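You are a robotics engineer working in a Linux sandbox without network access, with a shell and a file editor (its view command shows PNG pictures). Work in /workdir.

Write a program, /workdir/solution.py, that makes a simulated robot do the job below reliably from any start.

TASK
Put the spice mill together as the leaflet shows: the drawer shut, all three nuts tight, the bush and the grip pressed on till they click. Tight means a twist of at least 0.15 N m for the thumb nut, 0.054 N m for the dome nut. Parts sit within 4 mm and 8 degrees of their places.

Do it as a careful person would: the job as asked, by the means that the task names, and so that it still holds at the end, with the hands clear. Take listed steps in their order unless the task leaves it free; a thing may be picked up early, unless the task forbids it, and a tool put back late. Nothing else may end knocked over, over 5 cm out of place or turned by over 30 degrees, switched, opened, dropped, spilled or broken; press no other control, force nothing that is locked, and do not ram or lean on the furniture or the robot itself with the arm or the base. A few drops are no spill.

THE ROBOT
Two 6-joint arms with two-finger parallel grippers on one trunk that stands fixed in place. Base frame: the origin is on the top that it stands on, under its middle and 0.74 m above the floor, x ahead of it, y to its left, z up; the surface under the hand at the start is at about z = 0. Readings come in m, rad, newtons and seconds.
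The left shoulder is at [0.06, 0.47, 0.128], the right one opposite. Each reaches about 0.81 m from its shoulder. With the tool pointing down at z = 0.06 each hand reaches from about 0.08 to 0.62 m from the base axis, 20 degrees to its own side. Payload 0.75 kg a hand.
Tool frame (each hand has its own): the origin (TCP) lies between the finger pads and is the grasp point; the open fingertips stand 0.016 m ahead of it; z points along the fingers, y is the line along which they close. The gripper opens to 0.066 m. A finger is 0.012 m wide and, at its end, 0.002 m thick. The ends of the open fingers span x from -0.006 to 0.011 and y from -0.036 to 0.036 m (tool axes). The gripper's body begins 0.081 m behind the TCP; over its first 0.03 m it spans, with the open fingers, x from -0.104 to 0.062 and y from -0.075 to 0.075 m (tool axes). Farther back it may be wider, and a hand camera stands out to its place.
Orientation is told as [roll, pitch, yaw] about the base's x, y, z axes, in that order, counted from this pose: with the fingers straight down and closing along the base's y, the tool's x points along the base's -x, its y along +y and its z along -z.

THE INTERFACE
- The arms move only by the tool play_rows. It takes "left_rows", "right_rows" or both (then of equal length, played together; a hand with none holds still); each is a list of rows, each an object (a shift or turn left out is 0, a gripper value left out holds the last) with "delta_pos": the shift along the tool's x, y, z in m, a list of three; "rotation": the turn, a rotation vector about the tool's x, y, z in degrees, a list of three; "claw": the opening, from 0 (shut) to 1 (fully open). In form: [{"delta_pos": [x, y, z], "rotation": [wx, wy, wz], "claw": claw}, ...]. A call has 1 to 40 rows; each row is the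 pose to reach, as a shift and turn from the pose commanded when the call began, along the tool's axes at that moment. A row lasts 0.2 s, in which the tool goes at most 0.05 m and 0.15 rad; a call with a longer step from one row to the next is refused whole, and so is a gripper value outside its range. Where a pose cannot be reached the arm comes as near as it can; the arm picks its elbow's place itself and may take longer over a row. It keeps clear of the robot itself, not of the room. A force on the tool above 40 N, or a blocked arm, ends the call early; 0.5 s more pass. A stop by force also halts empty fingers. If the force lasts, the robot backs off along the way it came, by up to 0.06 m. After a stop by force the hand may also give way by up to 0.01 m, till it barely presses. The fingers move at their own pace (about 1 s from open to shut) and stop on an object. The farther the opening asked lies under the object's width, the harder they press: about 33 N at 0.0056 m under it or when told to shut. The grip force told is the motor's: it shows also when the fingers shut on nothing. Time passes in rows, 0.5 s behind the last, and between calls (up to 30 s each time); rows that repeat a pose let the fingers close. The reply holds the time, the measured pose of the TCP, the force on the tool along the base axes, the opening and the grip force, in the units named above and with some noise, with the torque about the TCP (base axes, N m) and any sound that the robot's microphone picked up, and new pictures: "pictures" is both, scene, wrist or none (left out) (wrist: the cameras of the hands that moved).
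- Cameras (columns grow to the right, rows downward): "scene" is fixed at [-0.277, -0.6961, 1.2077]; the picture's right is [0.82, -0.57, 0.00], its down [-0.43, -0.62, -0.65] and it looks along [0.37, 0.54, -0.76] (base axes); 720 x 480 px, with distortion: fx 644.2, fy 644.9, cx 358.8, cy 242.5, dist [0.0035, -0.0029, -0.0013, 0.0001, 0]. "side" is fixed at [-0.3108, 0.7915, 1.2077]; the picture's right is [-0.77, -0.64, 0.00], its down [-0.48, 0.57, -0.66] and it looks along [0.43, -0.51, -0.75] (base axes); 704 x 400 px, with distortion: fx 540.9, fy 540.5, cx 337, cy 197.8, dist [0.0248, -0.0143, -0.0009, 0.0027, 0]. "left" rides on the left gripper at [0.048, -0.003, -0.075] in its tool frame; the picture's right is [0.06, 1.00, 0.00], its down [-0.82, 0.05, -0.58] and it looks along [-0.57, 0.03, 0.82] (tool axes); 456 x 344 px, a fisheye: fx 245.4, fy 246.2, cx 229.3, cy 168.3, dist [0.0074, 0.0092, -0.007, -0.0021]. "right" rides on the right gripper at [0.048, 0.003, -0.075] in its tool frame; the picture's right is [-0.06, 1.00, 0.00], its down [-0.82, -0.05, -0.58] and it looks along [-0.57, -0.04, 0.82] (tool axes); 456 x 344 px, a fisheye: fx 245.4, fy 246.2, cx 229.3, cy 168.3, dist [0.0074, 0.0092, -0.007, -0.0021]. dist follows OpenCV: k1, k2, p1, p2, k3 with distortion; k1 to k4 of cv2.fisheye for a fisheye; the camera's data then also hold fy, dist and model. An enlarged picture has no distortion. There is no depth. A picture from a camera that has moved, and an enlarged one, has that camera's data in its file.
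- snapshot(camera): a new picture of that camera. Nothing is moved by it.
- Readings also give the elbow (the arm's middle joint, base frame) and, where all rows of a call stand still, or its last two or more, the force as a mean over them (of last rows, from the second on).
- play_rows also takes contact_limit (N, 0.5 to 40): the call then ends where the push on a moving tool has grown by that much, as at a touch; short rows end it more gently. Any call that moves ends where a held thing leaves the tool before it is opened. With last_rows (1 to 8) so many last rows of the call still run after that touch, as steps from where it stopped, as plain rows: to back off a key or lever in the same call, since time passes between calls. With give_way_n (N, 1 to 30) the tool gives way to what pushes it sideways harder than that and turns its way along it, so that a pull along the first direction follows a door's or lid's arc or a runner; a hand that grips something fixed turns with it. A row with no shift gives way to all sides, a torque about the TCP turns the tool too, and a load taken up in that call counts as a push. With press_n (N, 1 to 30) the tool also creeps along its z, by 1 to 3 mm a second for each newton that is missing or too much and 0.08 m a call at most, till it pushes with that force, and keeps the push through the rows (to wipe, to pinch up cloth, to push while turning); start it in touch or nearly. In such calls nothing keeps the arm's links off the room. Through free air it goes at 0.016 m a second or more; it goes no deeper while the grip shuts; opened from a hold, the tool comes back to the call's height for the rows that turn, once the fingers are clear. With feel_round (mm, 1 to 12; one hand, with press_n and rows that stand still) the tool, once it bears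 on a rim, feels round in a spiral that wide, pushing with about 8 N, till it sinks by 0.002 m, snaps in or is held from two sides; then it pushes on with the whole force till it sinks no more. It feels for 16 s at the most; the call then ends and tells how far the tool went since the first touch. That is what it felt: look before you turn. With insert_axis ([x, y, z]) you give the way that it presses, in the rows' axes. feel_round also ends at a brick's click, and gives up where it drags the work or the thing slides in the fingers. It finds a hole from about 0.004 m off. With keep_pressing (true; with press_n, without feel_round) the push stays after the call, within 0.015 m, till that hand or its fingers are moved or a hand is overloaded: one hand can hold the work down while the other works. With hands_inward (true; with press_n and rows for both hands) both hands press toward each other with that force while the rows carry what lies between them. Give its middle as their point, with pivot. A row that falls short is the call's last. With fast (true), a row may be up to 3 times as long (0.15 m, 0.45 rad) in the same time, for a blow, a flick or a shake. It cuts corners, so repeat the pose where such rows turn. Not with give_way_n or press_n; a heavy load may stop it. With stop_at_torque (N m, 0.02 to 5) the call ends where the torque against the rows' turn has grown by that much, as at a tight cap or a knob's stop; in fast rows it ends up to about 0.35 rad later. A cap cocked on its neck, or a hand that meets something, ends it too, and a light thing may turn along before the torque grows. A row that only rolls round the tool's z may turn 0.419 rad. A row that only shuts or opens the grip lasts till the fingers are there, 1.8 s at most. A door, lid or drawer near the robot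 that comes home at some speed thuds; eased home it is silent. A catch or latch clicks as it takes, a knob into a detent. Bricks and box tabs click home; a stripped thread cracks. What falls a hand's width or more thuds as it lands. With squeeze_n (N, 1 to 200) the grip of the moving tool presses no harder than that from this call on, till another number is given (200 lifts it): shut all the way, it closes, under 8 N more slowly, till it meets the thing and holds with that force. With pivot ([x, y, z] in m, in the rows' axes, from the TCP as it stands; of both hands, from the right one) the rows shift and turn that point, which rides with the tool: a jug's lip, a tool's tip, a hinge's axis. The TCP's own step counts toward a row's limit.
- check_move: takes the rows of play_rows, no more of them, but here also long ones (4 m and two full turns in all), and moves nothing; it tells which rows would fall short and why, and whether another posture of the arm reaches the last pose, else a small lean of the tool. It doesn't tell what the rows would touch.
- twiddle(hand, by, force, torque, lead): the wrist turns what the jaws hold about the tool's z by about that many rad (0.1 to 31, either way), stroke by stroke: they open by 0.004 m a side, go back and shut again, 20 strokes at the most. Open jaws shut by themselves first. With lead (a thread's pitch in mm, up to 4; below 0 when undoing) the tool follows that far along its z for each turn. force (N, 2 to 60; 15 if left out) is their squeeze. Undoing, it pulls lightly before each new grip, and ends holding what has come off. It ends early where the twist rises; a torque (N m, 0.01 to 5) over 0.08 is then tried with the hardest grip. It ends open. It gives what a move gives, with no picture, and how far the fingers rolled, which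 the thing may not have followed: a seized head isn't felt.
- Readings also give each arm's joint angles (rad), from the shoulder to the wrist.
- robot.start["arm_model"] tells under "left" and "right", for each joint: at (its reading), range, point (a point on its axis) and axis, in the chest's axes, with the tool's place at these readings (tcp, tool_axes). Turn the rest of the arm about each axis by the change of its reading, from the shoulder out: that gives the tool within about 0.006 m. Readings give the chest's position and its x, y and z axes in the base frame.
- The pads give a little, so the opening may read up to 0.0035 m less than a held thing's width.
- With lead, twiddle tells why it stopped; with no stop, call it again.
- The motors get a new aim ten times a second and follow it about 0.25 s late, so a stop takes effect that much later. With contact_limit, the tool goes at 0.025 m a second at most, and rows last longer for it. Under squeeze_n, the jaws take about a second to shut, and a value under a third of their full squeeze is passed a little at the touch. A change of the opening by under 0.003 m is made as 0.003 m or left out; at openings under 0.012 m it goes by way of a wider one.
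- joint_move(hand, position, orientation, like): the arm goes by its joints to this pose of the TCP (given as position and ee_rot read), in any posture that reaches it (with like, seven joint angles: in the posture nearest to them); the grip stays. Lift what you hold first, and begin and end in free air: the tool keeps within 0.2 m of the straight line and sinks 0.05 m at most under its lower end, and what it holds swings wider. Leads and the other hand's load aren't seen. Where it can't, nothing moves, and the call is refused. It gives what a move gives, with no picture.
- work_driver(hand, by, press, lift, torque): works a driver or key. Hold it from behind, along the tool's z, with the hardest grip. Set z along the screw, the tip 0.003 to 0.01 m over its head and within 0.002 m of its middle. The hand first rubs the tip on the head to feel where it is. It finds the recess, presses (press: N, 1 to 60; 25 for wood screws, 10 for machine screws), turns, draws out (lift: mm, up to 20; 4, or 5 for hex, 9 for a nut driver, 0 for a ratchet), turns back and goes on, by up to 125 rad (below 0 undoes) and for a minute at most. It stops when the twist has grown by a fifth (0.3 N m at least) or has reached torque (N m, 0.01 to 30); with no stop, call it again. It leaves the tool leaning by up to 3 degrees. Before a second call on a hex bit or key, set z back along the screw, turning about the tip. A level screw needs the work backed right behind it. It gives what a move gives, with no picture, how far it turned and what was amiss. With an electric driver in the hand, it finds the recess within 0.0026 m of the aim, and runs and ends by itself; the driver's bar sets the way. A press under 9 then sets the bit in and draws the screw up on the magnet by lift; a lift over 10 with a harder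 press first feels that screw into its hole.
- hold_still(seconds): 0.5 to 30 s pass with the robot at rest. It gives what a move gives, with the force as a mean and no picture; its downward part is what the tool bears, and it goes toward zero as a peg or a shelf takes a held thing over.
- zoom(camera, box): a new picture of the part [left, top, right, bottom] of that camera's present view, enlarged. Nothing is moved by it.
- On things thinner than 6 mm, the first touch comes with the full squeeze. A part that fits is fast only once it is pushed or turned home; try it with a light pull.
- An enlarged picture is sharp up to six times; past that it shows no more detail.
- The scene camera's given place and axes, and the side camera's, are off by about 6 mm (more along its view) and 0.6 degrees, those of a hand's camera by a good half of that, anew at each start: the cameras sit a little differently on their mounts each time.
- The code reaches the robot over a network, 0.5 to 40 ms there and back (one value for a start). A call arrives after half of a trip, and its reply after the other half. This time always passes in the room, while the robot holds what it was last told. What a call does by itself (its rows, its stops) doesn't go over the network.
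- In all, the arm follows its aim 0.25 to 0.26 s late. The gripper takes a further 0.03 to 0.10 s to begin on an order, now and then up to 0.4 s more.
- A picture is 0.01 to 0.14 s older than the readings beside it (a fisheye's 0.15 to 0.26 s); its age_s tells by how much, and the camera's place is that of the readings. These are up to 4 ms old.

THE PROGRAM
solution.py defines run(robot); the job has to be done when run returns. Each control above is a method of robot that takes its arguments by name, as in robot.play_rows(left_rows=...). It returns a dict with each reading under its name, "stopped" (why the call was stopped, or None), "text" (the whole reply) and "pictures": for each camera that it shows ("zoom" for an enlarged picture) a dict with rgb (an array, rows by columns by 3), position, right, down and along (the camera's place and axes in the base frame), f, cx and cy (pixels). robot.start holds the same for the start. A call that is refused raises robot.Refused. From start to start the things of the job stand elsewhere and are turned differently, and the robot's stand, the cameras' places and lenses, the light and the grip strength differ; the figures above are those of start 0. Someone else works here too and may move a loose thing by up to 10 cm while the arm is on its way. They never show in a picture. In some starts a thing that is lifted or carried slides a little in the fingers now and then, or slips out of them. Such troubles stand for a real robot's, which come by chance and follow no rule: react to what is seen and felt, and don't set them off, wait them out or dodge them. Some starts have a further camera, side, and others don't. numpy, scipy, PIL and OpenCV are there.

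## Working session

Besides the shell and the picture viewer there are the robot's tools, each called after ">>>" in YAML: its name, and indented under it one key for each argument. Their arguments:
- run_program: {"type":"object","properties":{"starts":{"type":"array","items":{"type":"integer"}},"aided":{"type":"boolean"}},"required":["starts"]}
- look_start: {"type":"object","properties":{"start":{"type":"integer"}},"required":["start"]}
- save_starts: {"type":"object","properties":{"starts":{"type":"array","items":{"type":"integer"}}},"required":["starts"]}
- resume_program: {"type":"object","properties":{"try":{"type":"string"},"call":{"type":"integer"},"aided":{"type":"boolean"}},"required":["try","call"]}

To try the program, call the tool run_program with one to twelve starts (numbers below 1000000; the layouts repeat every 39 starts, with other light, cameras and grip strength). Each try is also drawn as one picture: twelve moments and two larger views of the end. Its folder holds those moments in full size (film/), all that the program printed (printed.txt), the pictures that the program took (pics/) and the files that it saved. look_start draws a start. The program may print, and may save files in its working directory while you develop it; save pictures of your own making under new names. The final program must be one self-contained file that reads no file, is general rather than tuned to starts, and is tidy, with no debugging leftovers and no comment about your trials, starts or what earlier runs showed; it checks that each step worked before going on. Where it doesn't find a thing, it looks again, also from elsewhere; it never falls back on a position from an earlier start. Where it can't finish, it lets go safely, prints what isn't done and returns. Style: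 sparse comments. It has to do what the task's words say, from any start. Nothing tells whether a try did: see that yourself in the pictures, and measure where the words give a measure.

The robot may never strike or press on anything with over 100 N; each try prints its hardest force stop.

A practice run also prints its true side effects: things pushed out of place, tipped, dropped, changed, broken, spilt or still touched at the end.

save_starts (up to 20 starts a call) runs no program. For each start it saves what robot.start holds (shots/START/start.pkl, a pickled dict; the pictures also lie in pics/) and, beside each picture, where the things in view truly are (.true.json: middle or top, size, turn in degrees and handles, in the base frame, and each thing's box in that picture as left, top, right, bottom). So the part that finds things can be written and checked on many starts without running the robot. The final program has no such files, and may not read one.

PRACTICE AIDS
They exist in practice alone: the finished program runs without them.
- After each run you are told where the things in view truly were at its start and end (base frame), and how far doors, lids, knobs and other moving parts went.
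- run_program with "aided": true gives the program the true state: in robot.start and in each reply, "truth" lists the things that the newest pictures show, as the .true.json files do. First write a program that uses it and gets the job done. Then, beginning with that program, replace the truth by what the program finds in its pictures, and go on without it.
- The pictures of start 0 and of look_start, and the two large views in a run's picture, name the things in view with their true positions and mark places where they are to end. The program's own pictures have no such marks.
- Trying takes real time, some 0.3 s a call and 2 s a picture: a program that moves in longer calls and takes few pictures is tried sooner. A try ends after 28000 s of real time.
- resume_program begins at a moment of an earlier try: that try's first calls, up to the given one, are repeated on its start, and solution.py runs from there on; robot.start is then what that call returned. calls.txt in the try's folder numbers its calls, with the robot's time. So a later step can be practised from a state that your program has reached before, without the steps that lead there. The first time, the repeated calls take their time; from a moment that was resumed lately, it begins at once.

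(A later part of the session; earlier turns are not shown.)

```bash
cd /workdir && cat src/job.py src/steps.py
```

```text
# ---------------------------------------------------------------- handling

RISE = 0.055
SPARE = 0.012
Way = collections.namedtuple('Way', 'cost arm grasp start goal')
LANE = Block((-180, -60), (-35, 35), (0, 60))
SEARCH = [0.0008 * math.sqrt(k) * rz(2.4 * k)[:, 0] for k in range(12)]


def strain(q):
    return (0.6 * abs(q[3]) + 3 * max(0, abs(q[5]) - 2.2) + 8 * max(0, 0.7 + BEND - q[2])
            + 5 * max(0, 0.6 - q[4]) + 8 * max(0, q[4] - 2.05))


class Seat:
    """Where a part goes: its equivalent poses, the way out of them, and how far out (mm) it is free of the mill."""

    def __init__(self, poses, free, out=EZ, hover=(0, 0, 25)):
        self.poses, self.free, self.out, self.hover = poses, free * MM, out, np.array(hover) * MM

    def stations(self, T):
        at = lambda d: shift(*self.out * d) @ T
        return [T, at(self.free / 2), shift(*self.hover) @ at(self.free + 0.003)]


class Hands(Scene):
    def spread(self, kind):
        return min(OPEN, kind.width + SPARE)

    def cost(self, arm, poses, opening, blocks, close=()):
        """How awkward it is to pass through these tool poses; the close blocks may be all but touched."""
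        qs = [arm.solve(T) for T in poses]
        if any(q is None or q[2] < BEND + 0.3 for q in qs):
            return math.inf
        hand, gap = hand_balls(opening), 0.008
        for q in qs:
            balls = arm_balls(arm, q, hand)
            gap = clearance(balls, blocks, gap)
            if gap < 0.002 or clearance(balls, [TABLE, *close], 0.001) < 0.0004:
                return math.inf
        return max(map(strain, qs)) + (0.008 - gap) / 0.002

    def ways_in(self, kind, T):
        back = shift(z=-0.022) if kind is HOPPER else np.eye(4)
        return [T, T @ back, shift(z=RISE / 2) @ T @ back, shift(z=RISE) @ T @ back]

    def pick_cost(self, arm, part, T, G, blocks):
        """The best of the part's equivalent poses to take it in by the grasp G."""
        kind, best = part.kind, (math.inf, None)
        own = [] if kind is HOPPER else [b.placed(T) for b in kind.blocks]
        if kind.round and abs(T[2, 2]) < 0.9:
            level = T @ pose(rz(math.atan2(T[2, 1], T[2, 0])))
            starts = [(abs(a) / 10, level @ t @ pose(rz(a * DEG))) for t in turns(2) for a in (0, -15, 15)]
        else:
            starts = [(0, T @ t) for t in turns(24 if kind.round else 2 if kind is BRIDGE else 1)]
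        for extra, S in starts:
            if (S @ G)[2, 2] < -0.4 and extra < best[0]:
                best = min(best, (extra + self.cost(arm, self.ways_in(kind, S @ G), self.spread(kind), blocks, own), S), key=first)
        return best

    def seat_cost(self, arm, part, seat, G, skip):
        stack = [p for p in self.parts if p.fitted]
        blocks = [b for b in self.obstacles([part, *stack, *skip]) if b not in FRAME_BLOCKS]
        if any(clearance(as_balls(apply(S, part.kind.points)), blocks) < 0.004 for S in seat.stations(seat.poses[0])):
            return math.inf, None
        close = FRAME_BLOCKS + [b for p in stack for b in p.blocks()]
        costs = [(self.cost(arm, [S @ G for S in seat.stations(T)], part.kind.width + 0.008, blocks, close), T) for T in seat.poses]
        return min(costs, key=first)

    def endings(self, part, seat, skip=()):
        """The ways to put the part in its seat; with no seat, all ways to carry it."""
        if seat is None:
            return [Way(extra, arm, G, None, None) for arm in self.arms for G, extra in part.kind.holds]
        ways = [Way(extra + cost, arm, G, None, goal) for arm in self.arms for G, extra in part.kind.grasps
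                for cost, goal in [self.seat_cost(arm, part, seat, G, skip)]]
        return sorted((w for w in ways if w.cost < math.inf), key=first)

    def ways(self, part, T, endings, skip=()):
        """Those of the endings that can begin with taking the part at T, the best first."""
        blocks = self.obstacles([part, *skip])
        ways = [w._replace(cost=w.cost + cost, start=start) for w in endings for cost, start in [self.pick_cost(w.arm, part, T, w.grasp, blocks)]]
        return sorted((w for w in ways if w.cost < math.inf), key=first)

    def spots(self, part, arms, keep_free):
        """Poses for the part on free table, the handiest first."""
        kind = part.kind
        P = np.array([(x, y, 0.01) for x in np.arange(0.09, 0.46, 0.03) for y in np.arange(-0.45, 0.46, 0.03)])
        P = apply(self.origin, P[self.seen_free(P)])
        blocks = self.obstacles([part]) + keep_free + ([] if kind is DRAWER else [LANE])
        room = np.min([b.distance(P + [0, 0, z]) for b in blocks for z in (0, 0.07)], 0) - kind.radius
        reach = [np.linalg.norm(P[:, :2] - apply(arm.base, SHOULDER[arm.side])[:2], axis=1) for arm in arms]
        cost = np.max(np.abs(np.array(reach) - 0.35), 0)**2 * 10 + 8 * np.maximum(0, 0.06 - room) + 0.3 * np.linalg.norm(P - part.middle, axis=1)
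        middle = apply(kind.rest, kind.middle) * [1, 1, 0]
        for i in np.argsort(cost):
            if room[i] > 0.015:
                for turn in turns(1 if kind.round and kind.rest[2, 2] > 0.9 else 4 if kind is BRIDGE else 8):
                    yield shift(*P[i, :2]) @ turn @ shift(*-middle) @ kind.rest

    def relay(self, part, endings, keep_free=(), skip=()):
        """A way to lay the part down where one of the endings can begin."""
        firsts, found = self.ways(part, part.T, self.endings(part, None), skip), []
        blocks = self.obstacles([part])
        for giver, taker in itertools.product(self.arms, self.arms):
            gives, takes = [w for w in firsts if w.arm is giver][:4], [w for w in endings if w.arm is taker][:4]
            enough = len(found) + 4
            for spot in itertools.islice(self.spots(part, (giver, taker), list(keep_free)), 200 if gives and takes else 0):
                later = self.ways(part, spot, takes)
                found += sorted((w._replace(cost=w.cost + cost + later[0].cost, goal=goal) for w in gives if later
                                 for cost, goal in [self.pick_cost(giver, part, spot, w.grasp, blocks)] if cost < math.inf), key=first)[:1]
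                if len(found) >= enough:
                    break
        return min(found, key=first, default=None)

    def plan(self, part, seat):
        """What to move next for the part to reach its seat, and how."""
        endings = self.endings(part, seat)
        ways = self.ways(part, part.T, endings)
        if ways and ways[0].cost < 6:
            return part, ways[0], True
        relay = self.relay(part, endings)
        if ways and (relay is None or relay.cost + 3 > ways[0].cost):
            return part, ways[0], True
        if relay:
            return part, relay, False
        spot = part.middle if endings else seat.stations(seat.poses[0])[1][:3, 3]
        near = sorted((p for p in self.parts if p is not part and not p.fitted and p.kind.holds), key=lambda p: norm(p.middle - spot))[:5]
        carry = self.endings(part, None)
        for skip in itertools.chain(*(itertools.combinations(near, n) for n in range(1, 6))):
            if self.ways(part, part.T, carry, skip) if endings else self.endings(part, seat, skip):
                for other in skip:
                    way = self.relay(other, self.endings(other, None), [Block(60, None, (0, 50), spot[:2] / MM)])
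                    if way:
                        return other, way, False
        raise Trouble('no way to take the %s to its place' % part.kind.name)

    def take(self, arm, part, G, start):
        kind = part.kind
        self.park(self.other(arm))
        part.T = start
        self.travel(arm, arm.solve(self.ways_in(kind, start @ G)[-1]), claw=OPEN)
        if self.sight(arm, part) < 0.13:
            raise Trouble('the %s is not where it lay' % kind.name)
        if kind.round:
            part.T = part.T @ pose(rz(-offset(start, part.T)[5]))
        T = part.T @ G
        hop = -0.012 * T[:3, 2] if kind is HOPPER else HOP
        near = T @ shift(z=-0.022) if kind is HOPPER else shift(z=min(0.03, kind.points[:, 2].max() + 0.003)) @ T
        arm.go(arm.line(near), claw=self.spread(kind))
        arm.settle(near, PAD, np.array([1.5, 1.5, 3]), 1.5, hop)
        arm.nudge(arm.error(T, PAD)[0] * 0.9, speed=0.5)
        arm.settle(T, PAD, 0.7, 0.8, hop)
        arm.claw(0, squeeze_n=200)
        if abs(arm.opening - kind.width + 0.001) > 0.003:
            raise Trouble('the fingers missed the %s' % kind.name)
        arm.held, arm.grasp = part, inv(part.T) @ arm.T
        arm.grasp = arm.grasp @ shift(y=(inv(arm.grasp) @ G)[1, 3])
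        arm.go(arm.line(shift(z=RISE) @ arm.T), speed=0.5)

    def check_hold(self, arm):
        """Measures how the part sits in the fingers."""
        part = arm.held
        T = self.place(part)
        view = arm.zoom(apply(T, part.kind.points), 0.006)
        guesses = [inv(arm.camera) @ T @ pose(rz(a * DEG)) for a in ((0, -3, 3, -7, 7) if part.kind is CRANK else (0,))]
        T, _, score = max((fit(view, part.kind.shape, T, self.bodies(arm, part), (1, 0.5, 0.4), (1, 3, 1), inv(arm.grasp)[:3, :3])
                           for T in guesses), key=lambda f: f[2])
        if part.kind.round:
            T = T @ pose(rz(-offset(inv(arm.grasp @ arm.mount), T)[5]))
        arm.grasp = inv(arm.mount @ T)
        return score

    def hover(self, arm, seat, goal):
        """Takes the held part to where the camera sees past it to its seat."""
        T = seat.stations(goal)[-1] @ arm.grasp
        ahead = unit((T @ arm.mount)[:3, 2] * [1, 1, 0]) * (seat.out is EZ)
        q = next((q for d in (0.02, 0.01, 0) for q in [arm.solve(shift(*ahead * d) @ T)] if q is not None and q[2] > BEND + 0.3), None)
        if q is None:
            raise Trouble('a pose is out of reach')
        self.travel(arm, q)
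        self.check_hold(arm)

    def depth(self, arm, goal, out):
        return (self.place(arm.held)[:3, 3] - goal[:3, 3]) @ out

    def feed(self, arm, goal, out, end=0.0, push=4.0, step=0.008):
        """Moves the held part along its way until it is at the end or pushes with so many newtons; tells how far it is short."""
        now, ahead, idle = self.depth(arm, goal, out), 0.0, arm.force @ out
        while now > end + 0.0005 and ahead < 0.002 * push + 0.004:
            size = min(now - end + 0.001, step, 0.003 if ahead > 0.002 else step)
            aside = goal[:3, 3] + out * now - self.place(arm.held)[:3, 3]
            if not arm.nudge(aside * max(0, 0.6 - 0.0006 / norm(aside)) - out * size, speed=0.25):
                break
            before, now = now, self.depth(arm, goal, out)
            slow = before - now < 0.6 * size
            ahead = size - (before - now) + ahead * slow
            if slow and arm.force @ out - idle > push:
                break
        return now - end

    def rub(self, arm, radius, yaw):
        """Circles and rocks the held part on what it rests on, so that it finds its way in."""
        t = np.linspace(0, 1, 37)[1:]
        moves = [(radius * MM * math.sin(math.pi * u)**0.5 * rz(10 * math.pi * u)[:, 0], yaw * DEG * math.sin(2 * math.pi * u) * EZ) for u in t[:-1]]
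        arm.sway([*moves, (np.zeros(3), np.zeros(3))], inv(arm.grasp)[:3, 3])

    def enter(self, arm, mouth, depth, mm=0.4, deg=1.0, yaw=0):
        """Gets the held part so deep (mm) past the pose where it first can touch."""
        for k, aside in enumerate(SEARCH):
            T = shift(*aside) @ mouth
            self.poise(arm, shift(z=0.003) @ T, mm, deg, again=k > 0)
            for again in (True, False):
                if self.feed(arm, T, EZ, -depth * MM) < min(0.002, depth * MM / 2):
                    return
                if again:
                    self.rub(arm, 2.5, yaw * min(k + 1, 3))
        raise Trouble('the %s does not go in' % arm.held.kind.name)

    def press(self, part, opening):
        """Presses the part down with the fingertips until it clicks."""
        top = apply(part.T, (0, 0, part.kind.points[:, 2].max()))
        blocks, ways = self.obstacles([p for p in self.parts if p.fitted]), []
        for arm, lean, roll in itertools.product(self.arms, np.arange(0, 25, 3) * DEG, (0, math.pi)):
            corner = PAD + [0.005 * math.cos(roll) * (lean > 0), 0, 0]
            T = pose(attitude(arm.heading(top), lean, roll), top) @ shift(*-corner)
            ways.append((self.cost(arm, [T, shift(z=0.05) @ T], opening, blocks) + lean * 10, arm, T, corner))
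        cost, arm, T, corner = min(ways, key=first)
        if cost == math.inf:
            raise Trouble('no way to press the %s' % part.kind.name)
        self.park(self.other(arm))
        self.travel(arm, arm.solve(shift(z=0.05) @ T), claw=0.03)
        before = part.middle
        self.sight(arm, part, 3)
        T = shift(*(part.middle - before)[:2]) @ T
        arm.go(arm.line(shift(z=0.003) @ T), speed=0.5, claw=opening)
        arm.settle(shift(z=0.003) @ T, corner, np.array([0.8, 0.8, 1.5]), 0.8)
        arm.nudge(-0.006 * EZ, speed=0.25)
        for newtons in (10, 17, 24, 30, 35, 48):
            going = arm.push(-newtons * EZ, corner)
            clicked = 'snap' in arm.text
            say('  press', newtons, arm.force, (apply(arm.T, corner) - top) * 1000)
            if clicked or not going:
                break
        arm.relax()
        self.rise(arm, 0.06)
        return clicked

    def poise(self, arm, T, mm, deg, nose=(0, 0, 0), again=False):
        """Brings the held part down to T, in free air."""
        if again:
            arm.nudge(0.014 * EZ, speed=0.4)
        else:
            arm.go(arm.line(shift(z=0.008) @ T @ arm.grasp), speed=0.5)
        arm.go(arm.line(T @ arm.grasp), speed=0.3)
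        arm.settle(T @ arm.grasp, apply(inv(arm.grasp), nose), np.array([mm, mm, mm + 0.8]), deg)

    def lay(self, arm, goal):
        part = arm.held
        self.travel(arm, arm.solve(shift(z=RISE) @ goal @ arm.grasp))
        self.poise(arm, shift(z=0.004) @ goal, 2, 2)
        self.feed(arm, goal, EZ, -0.001, 2)
        self.release(arm)
        part.T = shift(*(part.T - goal)[:2, 3]) @ goal

    def release(self, arm, leave=0.06):
        part = arm.held
        part.T = self.place(part)
        arm.relax()
        arm.claw(part.kind.width + 0.008)
        arm.held = None
        if part.kind is HOPPER:
            arm.go(arm.line(arm.T @ shift(z=-0.022)), speed=0.5)
        self.rise(arm, leave)

    def rise(self, arm, height):
        """Goes straight up, drawing the hand in where the arm's reach ends."""
        inward = -rz(arm.heading(arm.T[:3, 3]))[:, 0]
        for back in np.arange(5) * 0.15:
            T = shift(*(EZ + back * inward) * height) @ arm.T
            q = arm.solve(T)
            if q is not None and q[2] > BEND + 0.2:
                break
        arm.go(arm.line(T), speed=0.6, rest=1)


# ---------------------------------------------------------------- the job

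STROKE = 2.5


def upright(z, y=0.0, n=24):
    return [shift(0, y * MM, z * MM) @ t for t in turns(n)]


def lifted(T, mm):
    return shift(z=mm * MM) @ T


def at(T, p):
    return pose(T[:3, :3], p)


class Job(Hands):
    def loose(self, kind):
        return next(p for p in self.parts if p.kind is kind and not p.fitted)

    def fitted(self, kind):
        return next(p for p in self.parts if p.kind is kind and p.fitted)

    @property
    def tip(self):
        return apply(self.fitted(SPINDLE).T, (0, 0, LENGTH))

    def bring(self, kind, seat):
        part = self.loose(kind)
        for _ in range(12):
            thing, way, final = self.plan(part, seat)
            self.take(way.arm, thing, way.grasp, way.start)
            if final:
                self.hover(way.arm, seat, way.goal)
                return way.arm, way.goal
            self.lay(way.arm, way.goal)
        raise Trouble('no way to take the %s to its place' % kind.name)

    def leave(self, arm, height=0.06):
        part = arm.held
        self.release(arm, height)
        part.fitted = True

    def over_spindle(self, arm, goal, play, depth, mm):
        self.sight_spindle(arm, self.fitted(SPINDLE), play)
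        self.enter(arm, at(goal, self.tip), depth, mm, 2.0)

    def drawer(self):
        arm, goal = self.bring(DRAWER, Seat([shift(-0.05, 0, 0.012)], 94, -EX, hover=(0, 0, 25)))
        for k, (y, z) in enumerate(((0, 0), (0, -2), (2, -1), (-2, -1), (0, 1.5))):
            lane = shift(0, y * MM, z * MM) @ goal
            if k:
                arm.nudge(-0.012 * EX, speed=0.4)
            self.poise(arm, shift(-0.094, 0, 0.003) @ lane, 0.7, 0.7, (0.086, 0, 0))
            self.feed(arm, shift(-0.094) @ lane, EZ, -0.0005, 2)
            if self.feed(arm, lane, -EX, 0.07) < 0.005:
                break
        self.feed(arm, lane, -EX, -0.005, 10, 0.015)
        self.leave(arm, 0.09)

    def spindle(self):
        arm, goal = self.bring(SPINDLE, Seat(upright(56), 40))
        goal = self.sight_frame(arm, HEART) @ goal
        arm.go(arm.line(lifted(goal, 45) @ arm.grasp), speed=0.5)
        self.enter(arm, lifted(goal, 17), 8)
        self.feed(arm, goal, EZ, -0.002)
        self.leave(arm)

    def ring(self):
        arm, goal = self.bring(RING, Seat(upright(88), 105))
        goal = self.sight_frame(arm, HEART) @ goal
        self.over_spindle(arm, goal, 20, 12, 2)
        self.enter(arm, lifted(goal, 6.5), 4)
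        self.feed(arm, goal, EZ, -0.002)
        self.leave(arm, 0.12)

    def hopper(self):
        arm, goal = self.bring(HOPPER, Seat(upright(94.5), 99))
        goal = self.sight_frame(arm, HEART) @ goal
        self.over_spindle(arm, goal, 20, 12, 3)
        self.enter(arm, lifted(goal, 12.3), 6)
        self.feed(arm, goal, EZ, -0.002)
        self.leave(arm)

    def bridge(self):
        arm, goal = self.bring(BRIDGE, Seat([shift(z=0.1323) @ pose(rz(a * DEG)) for a in (90, -90)], 61))
        goal = self.sight_frame(arm, (0, 0, 0.12)) @ goal
        self.over_spindle(arm, goal, 20, 12, 1)
        self.enter(arm, lifted(goal, 19.1), 7, 0.4, np.array([1, 1, 0.4]))
        self.feed(arm, goal, EZ, -0.002)
        spindle = self.fitted(SPINDLE)
        spindle.T = shift(z=0.056)
        self.leave(arm, 0.075)
        self.sight_spindle(arm, spindle, 8)

    def start_nut(self, arm, goal, height):
        """Sets the held nut on its thread with the wrist wound back."""
        arm.roll(-STROKE - arm.wound)
        goal = pose(rz(bearing(self.place(arm.held)[:3, 0])), goal[:3, 3])
        self.poise(arm, lifted(goal, height + 3), 0.4, 0.7)
        self.feed(arm, goal, EZ, 0, 3, 0.004)

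    def screw(self, arm, lowest, squeeze, twist):
        """Runs the nut down, the fingertips following to the lowest height, and tightens it; tells whether it took the twist."""
        wide, height = arm.held.kind.width + 0.008, apply(arm.T, PAD)[2]
        for k in range(14):
            if not arm.roll(STROKE - arm.wound, 2.8 if k < 5 else 1.4, claw=0, squeeze_n=10, stop_at_torque=0.1):
                arm.roll(-arm.wound, claw=wide)
                if not arm.roll(1.0, 0.35, claw=0, squeeze_n=squeeze, stop_at_torque=twist):
                    return True
            if k == 0:
                arm.relax()
            arm.roll(-STROKE - arm.wound, claw=wide)
            height = max(lowest, height - 0.0008)
            arm.nudge(0.7 * (height - apply(arm.T, PAD)[2]) * EZ)
        return False

    def thumb_nut(self, y):
        arm, goal = self.bring(THUMB_NUT, Seat(upright(140.4, y), 12))
        self.start_nut(arm, self.sight_frame(arm, goal[:3, 3]) @ goal, 11)
        self.screw(arm, 0.145, 30, 0.25)
        self.leave(arm)

    def left_nut(self):
        self.thumb_nut(62)

    def right_nut(self):
        self.thumb_nut(-62)

    def bush(self):
        arm, goal = self.bring(BUSH, Seat(upright(134.5), 59))
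        goal = self.sight_frame(arm, (0, 0, 0.12)) @ goal
        self.over_spindle(arm, goal, 8, 26, 0.4)
        self.enter(arm, lifted(goal, 7.7), 4)
        self.feed(arm, goal, EZ)
        self.leave(arm, 0.06)
        self.fitted(SPINDLE).T, self.fitted(BUSH).T = shift(z=0.056), shift(z=0.135)
        self.press(self.fitted(BUSH), 0.016)

    def on_spindle(self, arm, goal):
        """Centres the goal on the spindle as the camera sees it, and notes how the square is turned."""
        spindle = self.fitted(SPINDLE)
        spindle.T = shift(z=0.056)
        view = self.sight_spindle(arm, spindle, 3)
        self.square = self.square + flats(view, inv(arm.camera) @ shift(*apply(spindle.T, (0, 0, 0.127))))
        return at(goal, [*self.tip[:2], goal[2, 3]])

    def washer(self, kind, z):
        arm, goal = self.bring(kind, Seat(upright(z), 194 - z))
        goal = self.on_spindle(arm, goal)
        self.enter(arm, lifted(goal, 193 - z), 16, 0.4, 2.0)
        self.feed(arm, goal, EZ)
        self.leave(arm, 0.06)

    def spacer(self):
        self.washer(SPACER, 151)

    def collar(self):
        self.washer(COLLAR, 162)

    def crank(self):
        arm, goal = self.bring(CRANK, Seat([pose(rz(self.square.argmax() * DEG), (0, 0, 0.171)) @ t for t in turns(4)], 23))
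        goal = self.on_spindle(arm, goal)
        goal = goal @ pose(rz(wrap(self.square.argmax() * DEG - bearing(goal[:3, 0]), math.pi / 2)))
        self.enter(arm, lifted(goal, 22), 15, 0.4, 1.0, 10)
        self.feed(arm, goal, EZ)
        self.leave(arm, 0.06)

    def dome_nut(self):
        arm, goal = self.bring(DOME_NUT, Seat(upright(182.5), 11))
        goal = self.on_spindle(arm, goal)
        self.start_nut(arm, goal, 10.5)
        peek(self, arm, goal, DOME_NUT)
        self.screw(arm, 0.185, 30, 0.12)
        peek(self, arm, goal, CRANK)
        self.leave(arm)

    STEPS = ['drawer', 'spindle', 'ring', 'hopper', 'bridge', 'left_nut', 'right_nut', 'bush', 'spacer', 'collar', 'crank', 'dome_nut']
```

```bash
cd /workdir && cat exp/dev.py exp/log.py exp/truth.py exp/mills.py build.sh ck.py t25.py t29.py cr.py
```

```text
@hook(Scene, 'sight')
def _(old, self, arm, part, *a, **k):
    T0 = part.T
    s = old(self, arm, part, *a, **k)
    say('  sight', part.kind.name, s, six(offset(T0, part.T)))
    return s
@hook(Hands, 'check_hold')
def _(old, self, arm, *a, **k):
    G0 = arm.grasp
    s = old(self, arm, *a, **k)
    say('  hold', s, 'open', arm.opening * 1000, six(offset(inv(G0), inv(arm.grasp))))
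    return s
@hook(Hands, 'plan')
def _(old, self, part, *a, **k):
    t = time.process_time(); p = old(self, part, *a, **k)
    w = p[1]; say('  plan', p[0].kind.name, '%.1fs' % (time.process_time() - t), w.arm.side, 'final' if p[2] else 'relay', w.cost, w.start[:2, 3] * 1000, w.goal[:2, 3] * 1000, 'lean', [round(math.degrees(math.acos(min(1, -(T @ w.grasp)[2, 2])))) for T in (w.start, w.goal)])
    return p
@hook(Hands, 'feed')
def _(old, self, arm, goal, *a, **k):
    n = ROBOT[0].n; d = old(self, arm, goal, *a, **k)
    say('  feed', ROBOT[0].n - n, 'left', d * 1000, six(offset(goal, self.place(arm.held))), 'F', arm.force)
    return d
@hook(Hands, 'enter')
def _(old, self, arm, mouth, *a, **k):
    say('  enter', mouth[:3, 3] * 1000)
    return old(self, arm, mouth, *a, **k)
@hook(Scene, 'sight_frame')
def _(old, self, arm, p):
    T = old(self, arm, p); say('  frame', list(FITS.values())[-1][4], (apply(T, p) - p) * 1000, six(offset(np.eye(4), T))[3:]); return T
@hook(Scene, 'sight_spindle')
def _(old, self, arm, *a):
    s = old(self, arm, *a); say('  tip', list(FITS.values())[-1][4], self.tip * 1000, self.square.argmax(), [t['yaw'] % 90 for t in ROBOT[0].truth if t['name'] == 'grinding spindle']); return s
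@hook(Hands, 'release')
def _(old, self, arm, *a, **k):
    part = arm.held; old(self, arm, *a, **k)
    v = arm.zoom([part.middle], 0.07)
    FITS[(v.pic['n'], 0)] = (v.pic, part.kind.shape, inv(arm.camera) @ part.T, self.bodies(arm, part), 0, None, None)
    true_of(self, v.pic, part.kind, part.middle); say('       mine', part.middle * 1000)
@hook(Arm, 'roll')
def _(old, self, *a, **k):
    ok = old(self, *a, **k)
    if k.get('claw') == 0 and self.held.kind is DOME_NUT:
        self.snapshot(); say([(t['name'], t['yaw'], t['foot_top_z']) for t in ROBOT[0].truth if t['name'] in ('dome nut', 'mill crank')])
    if k.get('claw') == 0: say('  roll', ok, self.wound, 'M', self.torque[2], 'F', self.force, 'tip', apply(self.T, PAD * [0, 0, 1]) * 1000, self.opening * 1000)
    return ok
def true_of(self, pic, kind, near):
    for t in pic['truth'] or []:
        if TRUE_NAMES.get(t['name'], [0])[0] is kind and norm(apply(inv(self.W), t['centre']) - near) < 0.08:
            say('  TRUE', t['name'], apply(inv(self.W), t['centre']) * 1000, t['yaw'], t['tilt'], t['foot_top_z'], {k: v for k, v in t.items() if k not in ('name', 'centre', 'yaw', 'tilt', 'foot_top_z', 'size', 'box')} or '')
def peek(self, arm, goal, kind):
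    lines = [l for l in arm.text.split('\n') if not l.startswith(('left', 'right', 'chest', 't:', 'stops so'))]
    say('  peek', lines, 'tip', apply(arm.T, PAD * [0, 0, 1]) * 1000, 'F', arm.force, 'M', arm.torque, 'q5', arm.q[5], 'open', arm.opening * 1000)
    v = arm.zoom([goal[:3, 3]])
    FITS[(v.pic['n'], 0)] = (v.pic, kind.shape, inv(arm.camera) @ goal, [arm.hand()], 0, None, None)
    true_of(self, v.pic, kind, goal[:3, 3])
def FIX(job):
    job.fitted(COLLAR).T[2, 3] = 0.162
def run(robot):
    ROBOT[0] = robot = Proxy(robot)
    try:
        if RESUME:
            job = restore(RESUME[0]); FIX(job); steps = Job.STEPS[Job.STEPS.index(RESUME[1]):]
        else:
            job = Job(robot); steps = Job.STEPS
            job.settle_in(); true_survey(job)
        for name in steps:
            checkpoint(job, name)
            getattr(job, name)()
            if name == LAST: break
        checkpoint(job, 'end')
    except Exception:
        say(traceback.format_exc()[-900:])
    dump()


import pickle, time, sys, types, traceback, base64, zlib, io
LOG, FITS, NOTE = [], {}, ['']
class Proxy:
    def __init__(self, robot, n=0):
        self.r, self.n, self.start, self.Refused, self.truth, self.t = robot, n, robot.start, robot.Refused, None, robot.start['t']
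    def __getattr__(self, name):
        def call(**k):
            out = getattr(self.r, name)(**k)
            self.n += 1
            self.t = out.get('t', self.t)
            if out.get('truth'): self.truth = out['truth']
            for p in (out.get('pictures') or {}).values():
                p['n'], p['truth'] = self.n, out.get('truth')
            if out.get('stopped'): say('STOP', name, out['stopped'])
            for line in out['text'].split('\n'):
                if 'sound' in line or 'heard' in line: say('   ', line)
            LOG.append(dict(tag='call', n=self.n, name=name, text=out['text'], args={a: b for a, b in k.items() if 'rows' not in a}))
            return out
        return call
ROBOT = [None]
def say(*a):
    with np.printoptions(precision=2, suppress=True, linewidth=200):
        line = '%d ' % ROBOT[0].n + ' '.join(('%.2f' % x if isinstance(x, float) else str(x)) for x in a)
    with open('trace.txt', 'a') as f: f.write(line + '\n')
def six(d): return np.r_[d[:3] / MM, d[3:] / DEG]
def hook(cls, name):
    def deco(f):
        old = getattr(cls, name)
        setattr(cls, name, lambda *a, **k: f(old, *a, **k))
    return deco
@hook(Arm, 'send')
def _(old, self, aims, *a, **k):
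    before = self.read.copy()
    ok = old(self, aims, *a, **k)
    LOG.append(dict(tag='move', n=ROBOT[0].n, side=self.side, before=before, read=self.read.copy(), sent=self.sent.copy(), t=ROBOT[0].t, f=self.force, tq=self.torque, opening=self.opening,
                    stopped=self.stopped, zero=self.zero.copy(), T=self.T, held=self.held and (self.held.kind.name, self.T @ inv(self.grasp))))
    return ok
@hook(Arm, 'settle')
def _(old, self, T, point=PAD, *a, **k):
    n, e0 = ROBOT[0].n, self.error(T, point)[0] / MM
    ok = old(self, T, point, *a, **k)
    say('  settle', ok, ROBOT[0].n - n, e0, '->', six(np.r_[self.error(T, point)]))
    return ok
@hook(Arm, 'calibrate')
def _(old, self, nominal):
    self.misfits = old(self, nominal)
    return self.misfits
@hook(View, '__init__')
def _(old, self, pic):
    old(self, pic); self.pic = pic
_refine = refine
def refine(view, shape, T, prior, others=(), *a, **k):
    out = _refine(view, shape, T, prior, others, *a, **k)
    key = (view.pic['n'], id(shape) if not k.get('only') else 0)
    if key not in FITS or out[2] > FITS[key][4] :
        FITS[key] = (view.pic, shape, out[0], others, out[2], prior, T)
    return out
_mod = types.ModuleType('sol'); sys.modules['sol'] = _mod
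def register():
    for k, v in list(globals().items()):
        if isinstance(v, type) and v.__module__ == globals().get('__name__'):
            v.__module__ = 'sol'; setattr(_mod, k, v)
def shared():
    return [ROBOT[0], *KINDS, *FRAME_BLOCKS, *FIXTURES]
class Pk(pickle.Pickler):
    def persistent_id(self, o):
        return next((i for i, s in enumerate(self.S) if o is s), None) if isinstance(o, (Proxy, Kind, Block)) else None
class Up(pickle.Unpickler):
    def persistent_load(self, i): return shared()[i]
def checkpoint(job, name):
    register()
    keep = [(a.wide, a.wide.maps, a.wide.pic) for a in job.arms]
    for a in job.arms: a.wide.maps = {}
    f = io.BytesIO(); p = Pk(f); p.S = shared(); p.dump(job)
    pickle.dump((ROBOT[0].n, f.getvalue()), open('ck_%s.pkl' % name, 'wb'))
    say('==', name, 't', ROBOT[0].t)
def restore(path):
    register()
    n, blob = pickle.load(open(path, 'rb'))
    ROBOT[0].n = n
    return Up(io.BytesIO(blob)).load()
def dump():
    register()
    pickle.dump(LOG, open('log.pkl', 'wb'))
    pickle.dump(FITS, open('fits.pkl', 'wb'))
TRUE_NAMES = {'mill drawer': (DRAWER, -0.0288), 'grinding spindle': (SPINDLE, 0), 'grinding ring': (RING, 0), 'brass hopper': (HOPPER, 0), 'mill bridge': (BRIDGE, 0),
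              'thumb nut': (THUMB_NUT, 0), 'nylon bush': (BUSH, 0), 'spacer': (SPACER, 0), 'notched collar': (COLLAR, 0), 'mill crank': (CRANK, -0.039),
              'dome nut': (DOME_NUT, 0), 'crank grip': (GRIP, 0), 'spindle block': (WOOD, 0)}


def true_mill(things):
    m = next(m for key, m in MILLS if any(norm(np.array(t['centre']) - key) < 0.003 for t in things if t['name'] == 'mill drawer'))
    return shift(round((m[0] - 0.035) / 0.05) * 0.05 + 0.035, round(m[1] / 0.05) * 0.05)
def true_parts(things, W):
    out = []
    for t in things:
        if t['name'] in TRUE_NAMES:
            kind, dx = TRUE_NAMES[t['name']]
            yaw = t['yaw'] + {DRAWER: 90, SPINDLE: -90, GRIP: 180}.get(kind, 0)
            out.append(Part(kind, inv(W) @ pose(rz(yaw * DEG), [*t['centre'][:2], 0]) @ shift(dx) @ kind.rest))
    return out
def true_survey(job):
    things = ROBOT[0].start['truth']
    job.W = true_mill(things)
    job.parts = true_parts(things, job.W)
    job.fixed.append(Block((0, 200), (-260, 260), (0, 320), T=shift(0.2) @ pose(ry(33 * DEG))))
    for t in things:
        if t['name'] == 'leaflet': job.fixed[-1] = Block((0, 200), (-215, 215), (0, 305), T=inv(job.W) @ pose(rz((t['yaw'] + 90) * DEG), [*t['centre'][:2], 0]) @ shift(-0.1) @ pose(ry(30 * DEG)))
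    say('mill err', six(offset(job.W, inv(job.origin))), [(a.zero / DEG, a.misfits) for a in job.arms])

MILLS = [([0.104, 0.1, 0.021], [0.327, -0.007, 0]), ([0.164, 0.17, 0.021], [0.344, -0.013, 0]), ([0.07, 0.189, 0.021], [0.275, 0.16, 0]), ([0.164, 0.177, 0.021], [0.34, -0.011, 0]), ([0.179, 0.233, 0.021], [0.332, -0.007, 0]), ([0.204, 0.21, 0.021], [0.308, 0.038, 0]), ([0.172, 0.019, 0.021], [0.33, 0.001, 0]), ([0.276, 0.06, 0.021], [0.355, -0.111, 0]), ([0.291, 0.334, 0.021], [0.334, 0.106, 0]), ([0.134, 0.067, 0.021], [0.331, 0.002, 0]), ([0.188, 0.028, 0.021], [0.333, 0.096, 0]), ([0.104, 0.245, 0.021], [0.335, 0.0, 0]), ([0.165, -0.127, 0.021], [0.343, -0.192, 0]), ([0.169, 0.111, 0.021], [0.324, 0.007, 0]), ([0.166, 0.2, 0.021], [0.3, 0.036, 0]), ([0.107, 0.14, 0.021], [0.34, -0.005, 0]), ([0.129, -0.019, 0.021], [0.325, 0.005, 0]), ([0.149, 0.052, 0.021], [0.297, 0.05, 0]), ([0.153, -0.035, 0.021], [0.344, -0.113, 0]), ([0.117, 0.174, 0.021], [0.272, -0.04, 0]), ([0.305, 0.356, 0.021], [0.344, 0.15, 0]), ([0.226, 0.25, 0.021], [0.349, 0.099, 0]), ([0.121, 0.093, 0.021], [0.333, -0.091, 0]), ([0.241, 0.412, 0.021], [0.332, -0.101, 0]), ([0.178, 0.095, 0.021], [0.314, -0.094, 0]), ([0.246, 0.181, 0.021], [0.245, 0.0, 0]), ([0.18, 0.279, 0.021], [0.346, 0.105, 0]), ([0.097, -0.169, 0.021], [0.341, -0.201, 0]), ([0.214, 0.427, 0.021], [0.344, 0.104, 0]), ([0.116, -0.013, 0.021], [0.339, 0.003, 0]), ([0.32, 0.26, 0.021], [0.326, 0.106, 0]), ([0.163, -0.036, 0.021], [0.334, -0.101, 0]), ([0.2, 0.263, 0.021], [0.352, -0.012, 0]), ([0.196, -0.008, 0.021], [0.321, 0.109, 0]), ([0.298, 0.129, 0.021], [0.309, -0.088, 0]), ([0.216, 0.336, 0.021], [0.24, 0.156, 0]), ([0.233, 0.054, 0.021], [0.27, -0.154, 0]), ([0.142, 0.209, 0.021], [0.288, -0.066, 0]), ([0.319, 0.318, 0.021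], [0.35, 0.087, 0])]
#!/bin/bash
cat "$@" > /workdir/solution.py
python3 -m py_compile /workdir/solution.py
"""from ck import * ; job = get('018_start2','left_nut')"""
from dev import *
import types, io
g=load('src/geo.py','src/vis.py','src/arm.py','src/room.py','src/parts.py','src/scene.py','src/job.py','src/steps.py')
globals().update({k:v for k,v in g.items() if k!='__name__'})
m=types.ModuleType('sol'); m.__dict__.update(g); sys.modules['sol']=m
np.set_printoptions(linewidth=200,suppress=True,precision=2)
class Up(pickle.Unpickler):
    def persistent_load(self,i): return [None,*KINDS,*FRAME_BLOCKS,*FIXTURES][i]
def get(run,name):
    n,blob=pickle.load(open('/workdir/runs/%s/ck_%s.pkl'%(run,name),'rb'))
    return Up(io.BytesIO(blob)).load()
"""offline plan over all layouts"""
from ck import *
import multiprocessing as mp
exec(open('exp/mills.py').read()); 
src=open('exp/log.py').read(); exec(src[src.index('TRUE_NAMES'):]); exec(open('exp/truth.py').read())
def truth(s):
    names={}
    for f in glob.glob('shots/%d/pics/*.true.json'%s):
        d=json.load(open(f)); d=d if isinstance(d,list) else d.get('things')
        for t in d: names[(t['name'],tuple(t['centre']))]=t
    return list(names.values())
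def setup(s,seed=0):
    st=pickle.load(open('shots/%d/start.pkl'%s,'rb'))
    job=Job(types.SimpleNamespace(start=st)); things=truth(s); W=true_mill(things)
    rng=np.random.default_rng(s+seed*100)
    job.anchor(inv(W))
    for a in job.arms: a.base=inv(W)@shift(*rng.normal(0,0.005,2))
    job.parts=true_parts(things,W)
    job.fixed.append(Block((0, 200), (-260, 260), (0, 320), T=shift(0.2) @ pose(ry(33 * DEG))))
    for t in things:
        if t['name'] == 'leaflet': job.fixed[-1] = Block((0, 200), (-215, 215), (0, 305), T=inv(W) @ pose(rz((t['yaw'] + 90) * DEG), [*t['centre'][:2], 0]) @ shift(-0.1) @ pose(ry(30 * DEG)))
    return job
SEATS=[(DRAWER, Seat([shift(-0.05, 0, 0.012)], 94, -EX)),(SPINDLE, Seat(upright(56), 40)),(RING, Seat(upright(88), 105)),(HOPPER, Seat(upright(94.5), 99)),
 (BRIDGE, Seat([shift(z=0.1323) @ pose(rz(a * DEG)) for a in (90, -90)], 61)),(THUMB_NUT, Seat(upright(141, 62), 11)),(THUMB_NUT, Seat(upright(141, -62), 11)),
 (BUSH,Seat(upright(135.4),58)),(SPACER,Seat(upright(152),42)),(COLLAR,Seat(upright(163),31)),(CRANK,Seat([shift(z=0.172)@pose(rz(a*DEG)) for a in (-120,-30,60,150)],22)),(DOME_NUT,Seat(upright(183),11)),
 (GRIP,Seat(upright(180,-80.3),16))]
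def one(s):
    job=setup(s); out=[]; t0=time.process_time()
    for kind,seat in SEATS:
        part=job.loose(kind); txt=kind.name[:3]
        try:
            for k in range(6):
                p,w,final=job.plan(part,seat); p.T=w.goal
                txt+=':%s%s%.0f'%('' if p is part else '['+p.kind.name[:3]+']',w.arm.side[0].upper(),w.cost)
                if final: break
        except Trouble as e: txt+=':FAIL'; part.T=seat.poses[0]
        part.fitted=True; out.append(txt)
        if kind is DOME_NUT: sg=1 if job.origin[1,3]<-0.01 else -1; job.fitted(CRANK).T=shift(z=0.172)@pose(rz(sg*90*DEG)); SEATS[-1][1].poses=upright(180,sg*80.3)
    return '%d %.0fs '%(s,time.process_time()-t0)+' '.join(out)
if __name__=='__main__':
    with mp.Pool(2) as P:
        for r in P.imap(one,[int(a) for a in sys.argv[1:]] or range(39)): print(r,flush=True)
from t25 import *
SWEEP=[Block(45,None,(185,280)),Block(122,None,(275,350)),Block(60,None,(350,450))]
for s in (0,8,7,12,20,5,19,2,34,36,25,35):
    job=setup(s); out=[]
    near=min(job.arms,key=lambda a:norm(apply(a.base,SHOULDER[a.side]))); 
    for arm in job.arms:
        if arm is near and abs(job.origin[1,3])>0.01: continue
        res=[]
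        for swing,skew,lean,roll in itertools.product(range(-60,61,15),(0,-25,25),(50,60,70,80),(0,)):
            a=arm.heading(HEART)+math.pi+swing*DEG
            T=pinch(rz(a)@[80,0,0]+[0,0,178],attitude(a+math.pi+skew*DEG,lean*DEG,roll*DEG),8)
            q=arm.solve(T)
            if q is None: continue
            gap=clearance(arm_balls(arm,q,hand_balls(0)),SWEEP+job.fixed)
            c=job.cost(arm,[T,T@shift(z=-0.04)],0,SWEEP+job.fixed)
            if c<9 and gap>0.008: res.append((round(c,1),swing,skew,lean,round(gap*1000)))
        res.sort(); out.append('%s n%d sw%s %s'%(arm.side[0],len(res),sorted({r[1] for r in res}),[tuple(map(float,r)) for r in res[:1]]))
    print(s,-job.origin[:2,3].round(3),*out)
"""cr.py run:n,n  [half mm] : crops round the fitted thing, plain and with overlay"""
from ov import *
half=float(os.environ.get('H',22)); ims=[]; ims2=[]
for spec in sys.argv[1:]:
    r,ns=spec.split(':'); F=fits(r)
    for n in map(int,ns.split(',')):
        f=[f for k,f in F.items() if k[0]==n][-1]; v=View(f[0]); T=f[2]
        P=v.outline(f[1],T,())[1]; c=(P.min(0)+P.max(0))/2 if os.environ.get('M') else v.pixels(T[None,:3,3])[0]
        sc=150/(half*v.f[0]/T[2,3]/1000)
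        for out,items in ((ims,[]),(ims2,[f[1:4]])):
            out.append(cv2.getRectSubPix(draw(f[0],items,sc),(300,300),tuple((c+.5)*sc)))
        cv2.putText(ims[-1],'%d %.2f'%(n,f[4]),(4,16),0,0.5,(255,0,0),1)
mont(ims+ims2,'v/a.png',len(ims),1,False)
```

View /workdir/start0/pics/000_scene.png

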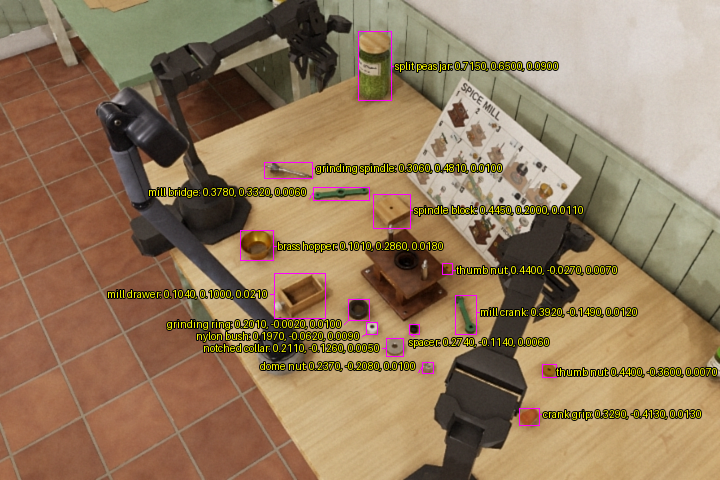

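```bash
cd /workdir && ls runs | tail -12; grep -h -E "roll|STOP|==" runs/022_start35/trace.txt | head -50; echo; tail -42 runs/025_start35/trace.txt | cut -c1-220
```

```text
016_start19
016_start35
017_start2
017_start35
018_start2
019_start35
020_start35
021_start35
022_start35
023_start35
024_start35
025_start35
284 == right_nut t 346.80
322   roll True 2.49 M 0.00 F [-1.9  4.2  7.1] tip [ -0.36 -61.94 147.9 ] 25.20
326   roll True 2.49 M 0.06 F [ 0.5 -0.7  0.1] tip [ -0.44 -61.86 146.49] 25.30
329   roll True 2.49 M 0.04 F [ 0.6 -1.8  0.4] tip [ -0.23 -61.93 147.09] 25.30
332   roll True 2.49 M 0.04 F [ 0.7 -2.5 -0.4] tip [ -0.04 -61.92 147.18] 25.30
335   roll True 2.49 M 0.05 F [ 1.5 -1.6  1.3] tip [ -0.14 -62.1  147.18] 25.30
338   roll True 2.49 M 0.05 F [ 0.4 -1.9 -0.2] tip [  0.17 -62.01 146.67] 25.30
341   roll True 2.49 M 0.06 F [ 0.9 -0.6  0.7] tip [ -0.14 -62.1  145.99] 25.30
344 STOP play_rows stopped in row 17 (left hand): the torque grew by the amount asked; the commanded pose is now the measured one
345   roll False 0.09 M 0.03 F [-0.2  1.1 -3. ] tip [  0.06 -61.46 145.58] 25.30
347 STOP play_rows stopped in row 5 (left hand): the torque grew by the amount asked; the commanded pose is now the measured one
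348   roll False 0.15 M 0.02 F [ 0.7 -1.4  0. ] tip [  0.05 -61.18 145.61] 24.60
352 == bush t 480.20
404 == spacer t 524.00
433 == collar t 551.80
462 == crank t 581.30

546   sight dome nut 0.14 [ 1.01 -2.4  -0.01 -0.    0.   -3.29]
547   settle True 0 [ 0.3  -0.33 -0.17] -> [ 0.3  -0.33 -0.17 -0.04 -0.1  -0.05]
549   settle True 1 [ 0.24  0.1  -2.76] -> [ 0.03  0.41 -0.65  0.08 -0.08 -0.1 ]
553   hold 0.23 open 20.00 [-0.33 -0.09  0.02  0.03  1.15 -0.  ]
554   tip 0.11 [  0.   0. 193.] 32 [32.0]
562   settle True 5 [1.71 0.09 0.89] -> [-0.53  0.1  -0.63  0.21 -0.17  0.11]
565   feed 3 left 7.52 [-0.89 -0.45  7.52 -0.27  1.03 -0.09] F [-0.4 -1.4 10.6]
565   peek [] tip [  0.21  -1.35 190.67] F [-0.4 -1.4 10.6] M [ 0.17  0.12 -0.03] q5 2.54 open 20.00
566   TRUE dome nut [ -0.  -2. 199.] 11.00 1 [0.19, 0.209] 
568 [('mill crank', -62.0, [0.162, 0.2]), ('dome nut', 84.0, [0.189, 0.208])]
568   roll True 2.49 M 0.01 F [ 0.5 -1.2  3.7] tip [ -0.63  -0.7  189.46] 20.40
573 [('mill crank', -132.0, [0.162, 0.2]), ('dome nut', 156.0, [0.188, 0.207])]
573   roll True 2.49 M -0.02 F [-0.3  0.1 -0.4] tip [ -1.49  -0.06 187.65] 20.60
577 [('mill crank', 147.0, [0.162, 0.2]), ('dome nut', -132.0, [0.188, 0.207])]
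577   roll True 2.49 M -0.02 F [ 1.7 -1.   1.1] tip [ -0.79   0.17 187.54] 20.40
581 [('mill crank', 144.0, [0.162, 0.2]), ('dome nut', -59.0, [0.187, 0.206])]
581   roll True 2.48 M -0.01 F [ 2.4 -2.1  0.5] tip [ -0.5    0.19 187.53] 20.60
585 [('mill crank', 134.0, [0.162, 0.199]), ('dome nut', 13.0, [0.187, 0.206])]
585   roll True 2.49 M -0.01 F [ 1.4 -2.6  0.3] tip [ -0.31  -0.07 187.76] 20.60
589 [('mill crank', 108.0, [0.164, 0.198]), ('dome nut', 84.0, [0.186, 0.205])]
589   roll True 2.49 M 0.02 F [ 0.9 -1.7 -0.2] tip [ -0.41  -0.17 187.57] 20.60
593 [('mill crank', 56.0, [0.169, 0.197]), ('dome nut', 156.0, [0.185, 0.204])]
593   roll True 2.49 M 0.04 F [ 0.3 -1.6  2.4] tip [ -0.39  -0.27 186.95] 20.60
597 [('mill crank', -5.0, [0.171, 0.196]), ('dome nut', -131.0, [0.184, 0.203])]
597   roll True 2.49 M 0.04 F [ 1.2 -2.2  1.1] tip [ -0.18  -0.15 185.75] 20.40
601 [('mill crank', -144.0, [0.172, 0.196]), ('dome nut', -59.0, [0.184, 0.203])]
601   roll True 2.49 M 0.00 F [1.4 0.2 2. ] tip [ -0.13  -0.48 185.45] 20.40
605 [('mill crank', -69.0, [0.171, 0.196]), ('dome nut', 13.0, [0.184, 0.203])]
605   roll True 2.49 M 0.00 F [ 0.2 -1.  -0.7] tip [ -0.39   0.04 185.06] 20.60
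609 [('mill crank', 3.0, [0.172, 0.196]), ('dome nut', 84.0, [0.184, 0.203])]
609   roll True 2.50 M 0.00 F [-0.1 -0.4  0.1] tip [ -0.54  -0.18 184.97] 20.60
613 [('mill crank', 75.0, [0.171, 0.196]), ('dome nut', 157.0, [0.184, 0.203])]
613   roll True 2.49 M -0.01 F [ 1.7 -0.3 -0.4] tip [ -0.93   0.02 185.18] 20.60
617 [('mill crank', 146.0, [0.17, 0.196]), ('dome nut', -132.0, [0.184, 0.203])]
617   roll True 2.49 M 0.00 F [-0.1 -1.4 -0.5] tip [ -0.71  -0.25 184.95] 20.60
621 [('mill crank', -141.0, [0.171, 0.196]), ('dome nut', -59.0, [0.184, 0.203])]
621   roll True 2.49 M 0.02 F [ 0.4 -1.8  0.7] tip [ -0.61  -0.15 185.33] 20.60
623   peek [] tip [ -0.62   0.8  185.34] F [-0.2  1.1 -0.2] M [-0.09 -0.02 -0.03] q5 2.49 open 29.50
624   TRUE mill crank [-30. -25. 184.] -141.00 1 [0.171, 0.196] 
628   TRUE dome nut [ -0.  -1. 194.] -59.00 0 [0.184, 0.203] 
628        mine [ -0.47   1.28 194.19]
628 == end t 853.20
```

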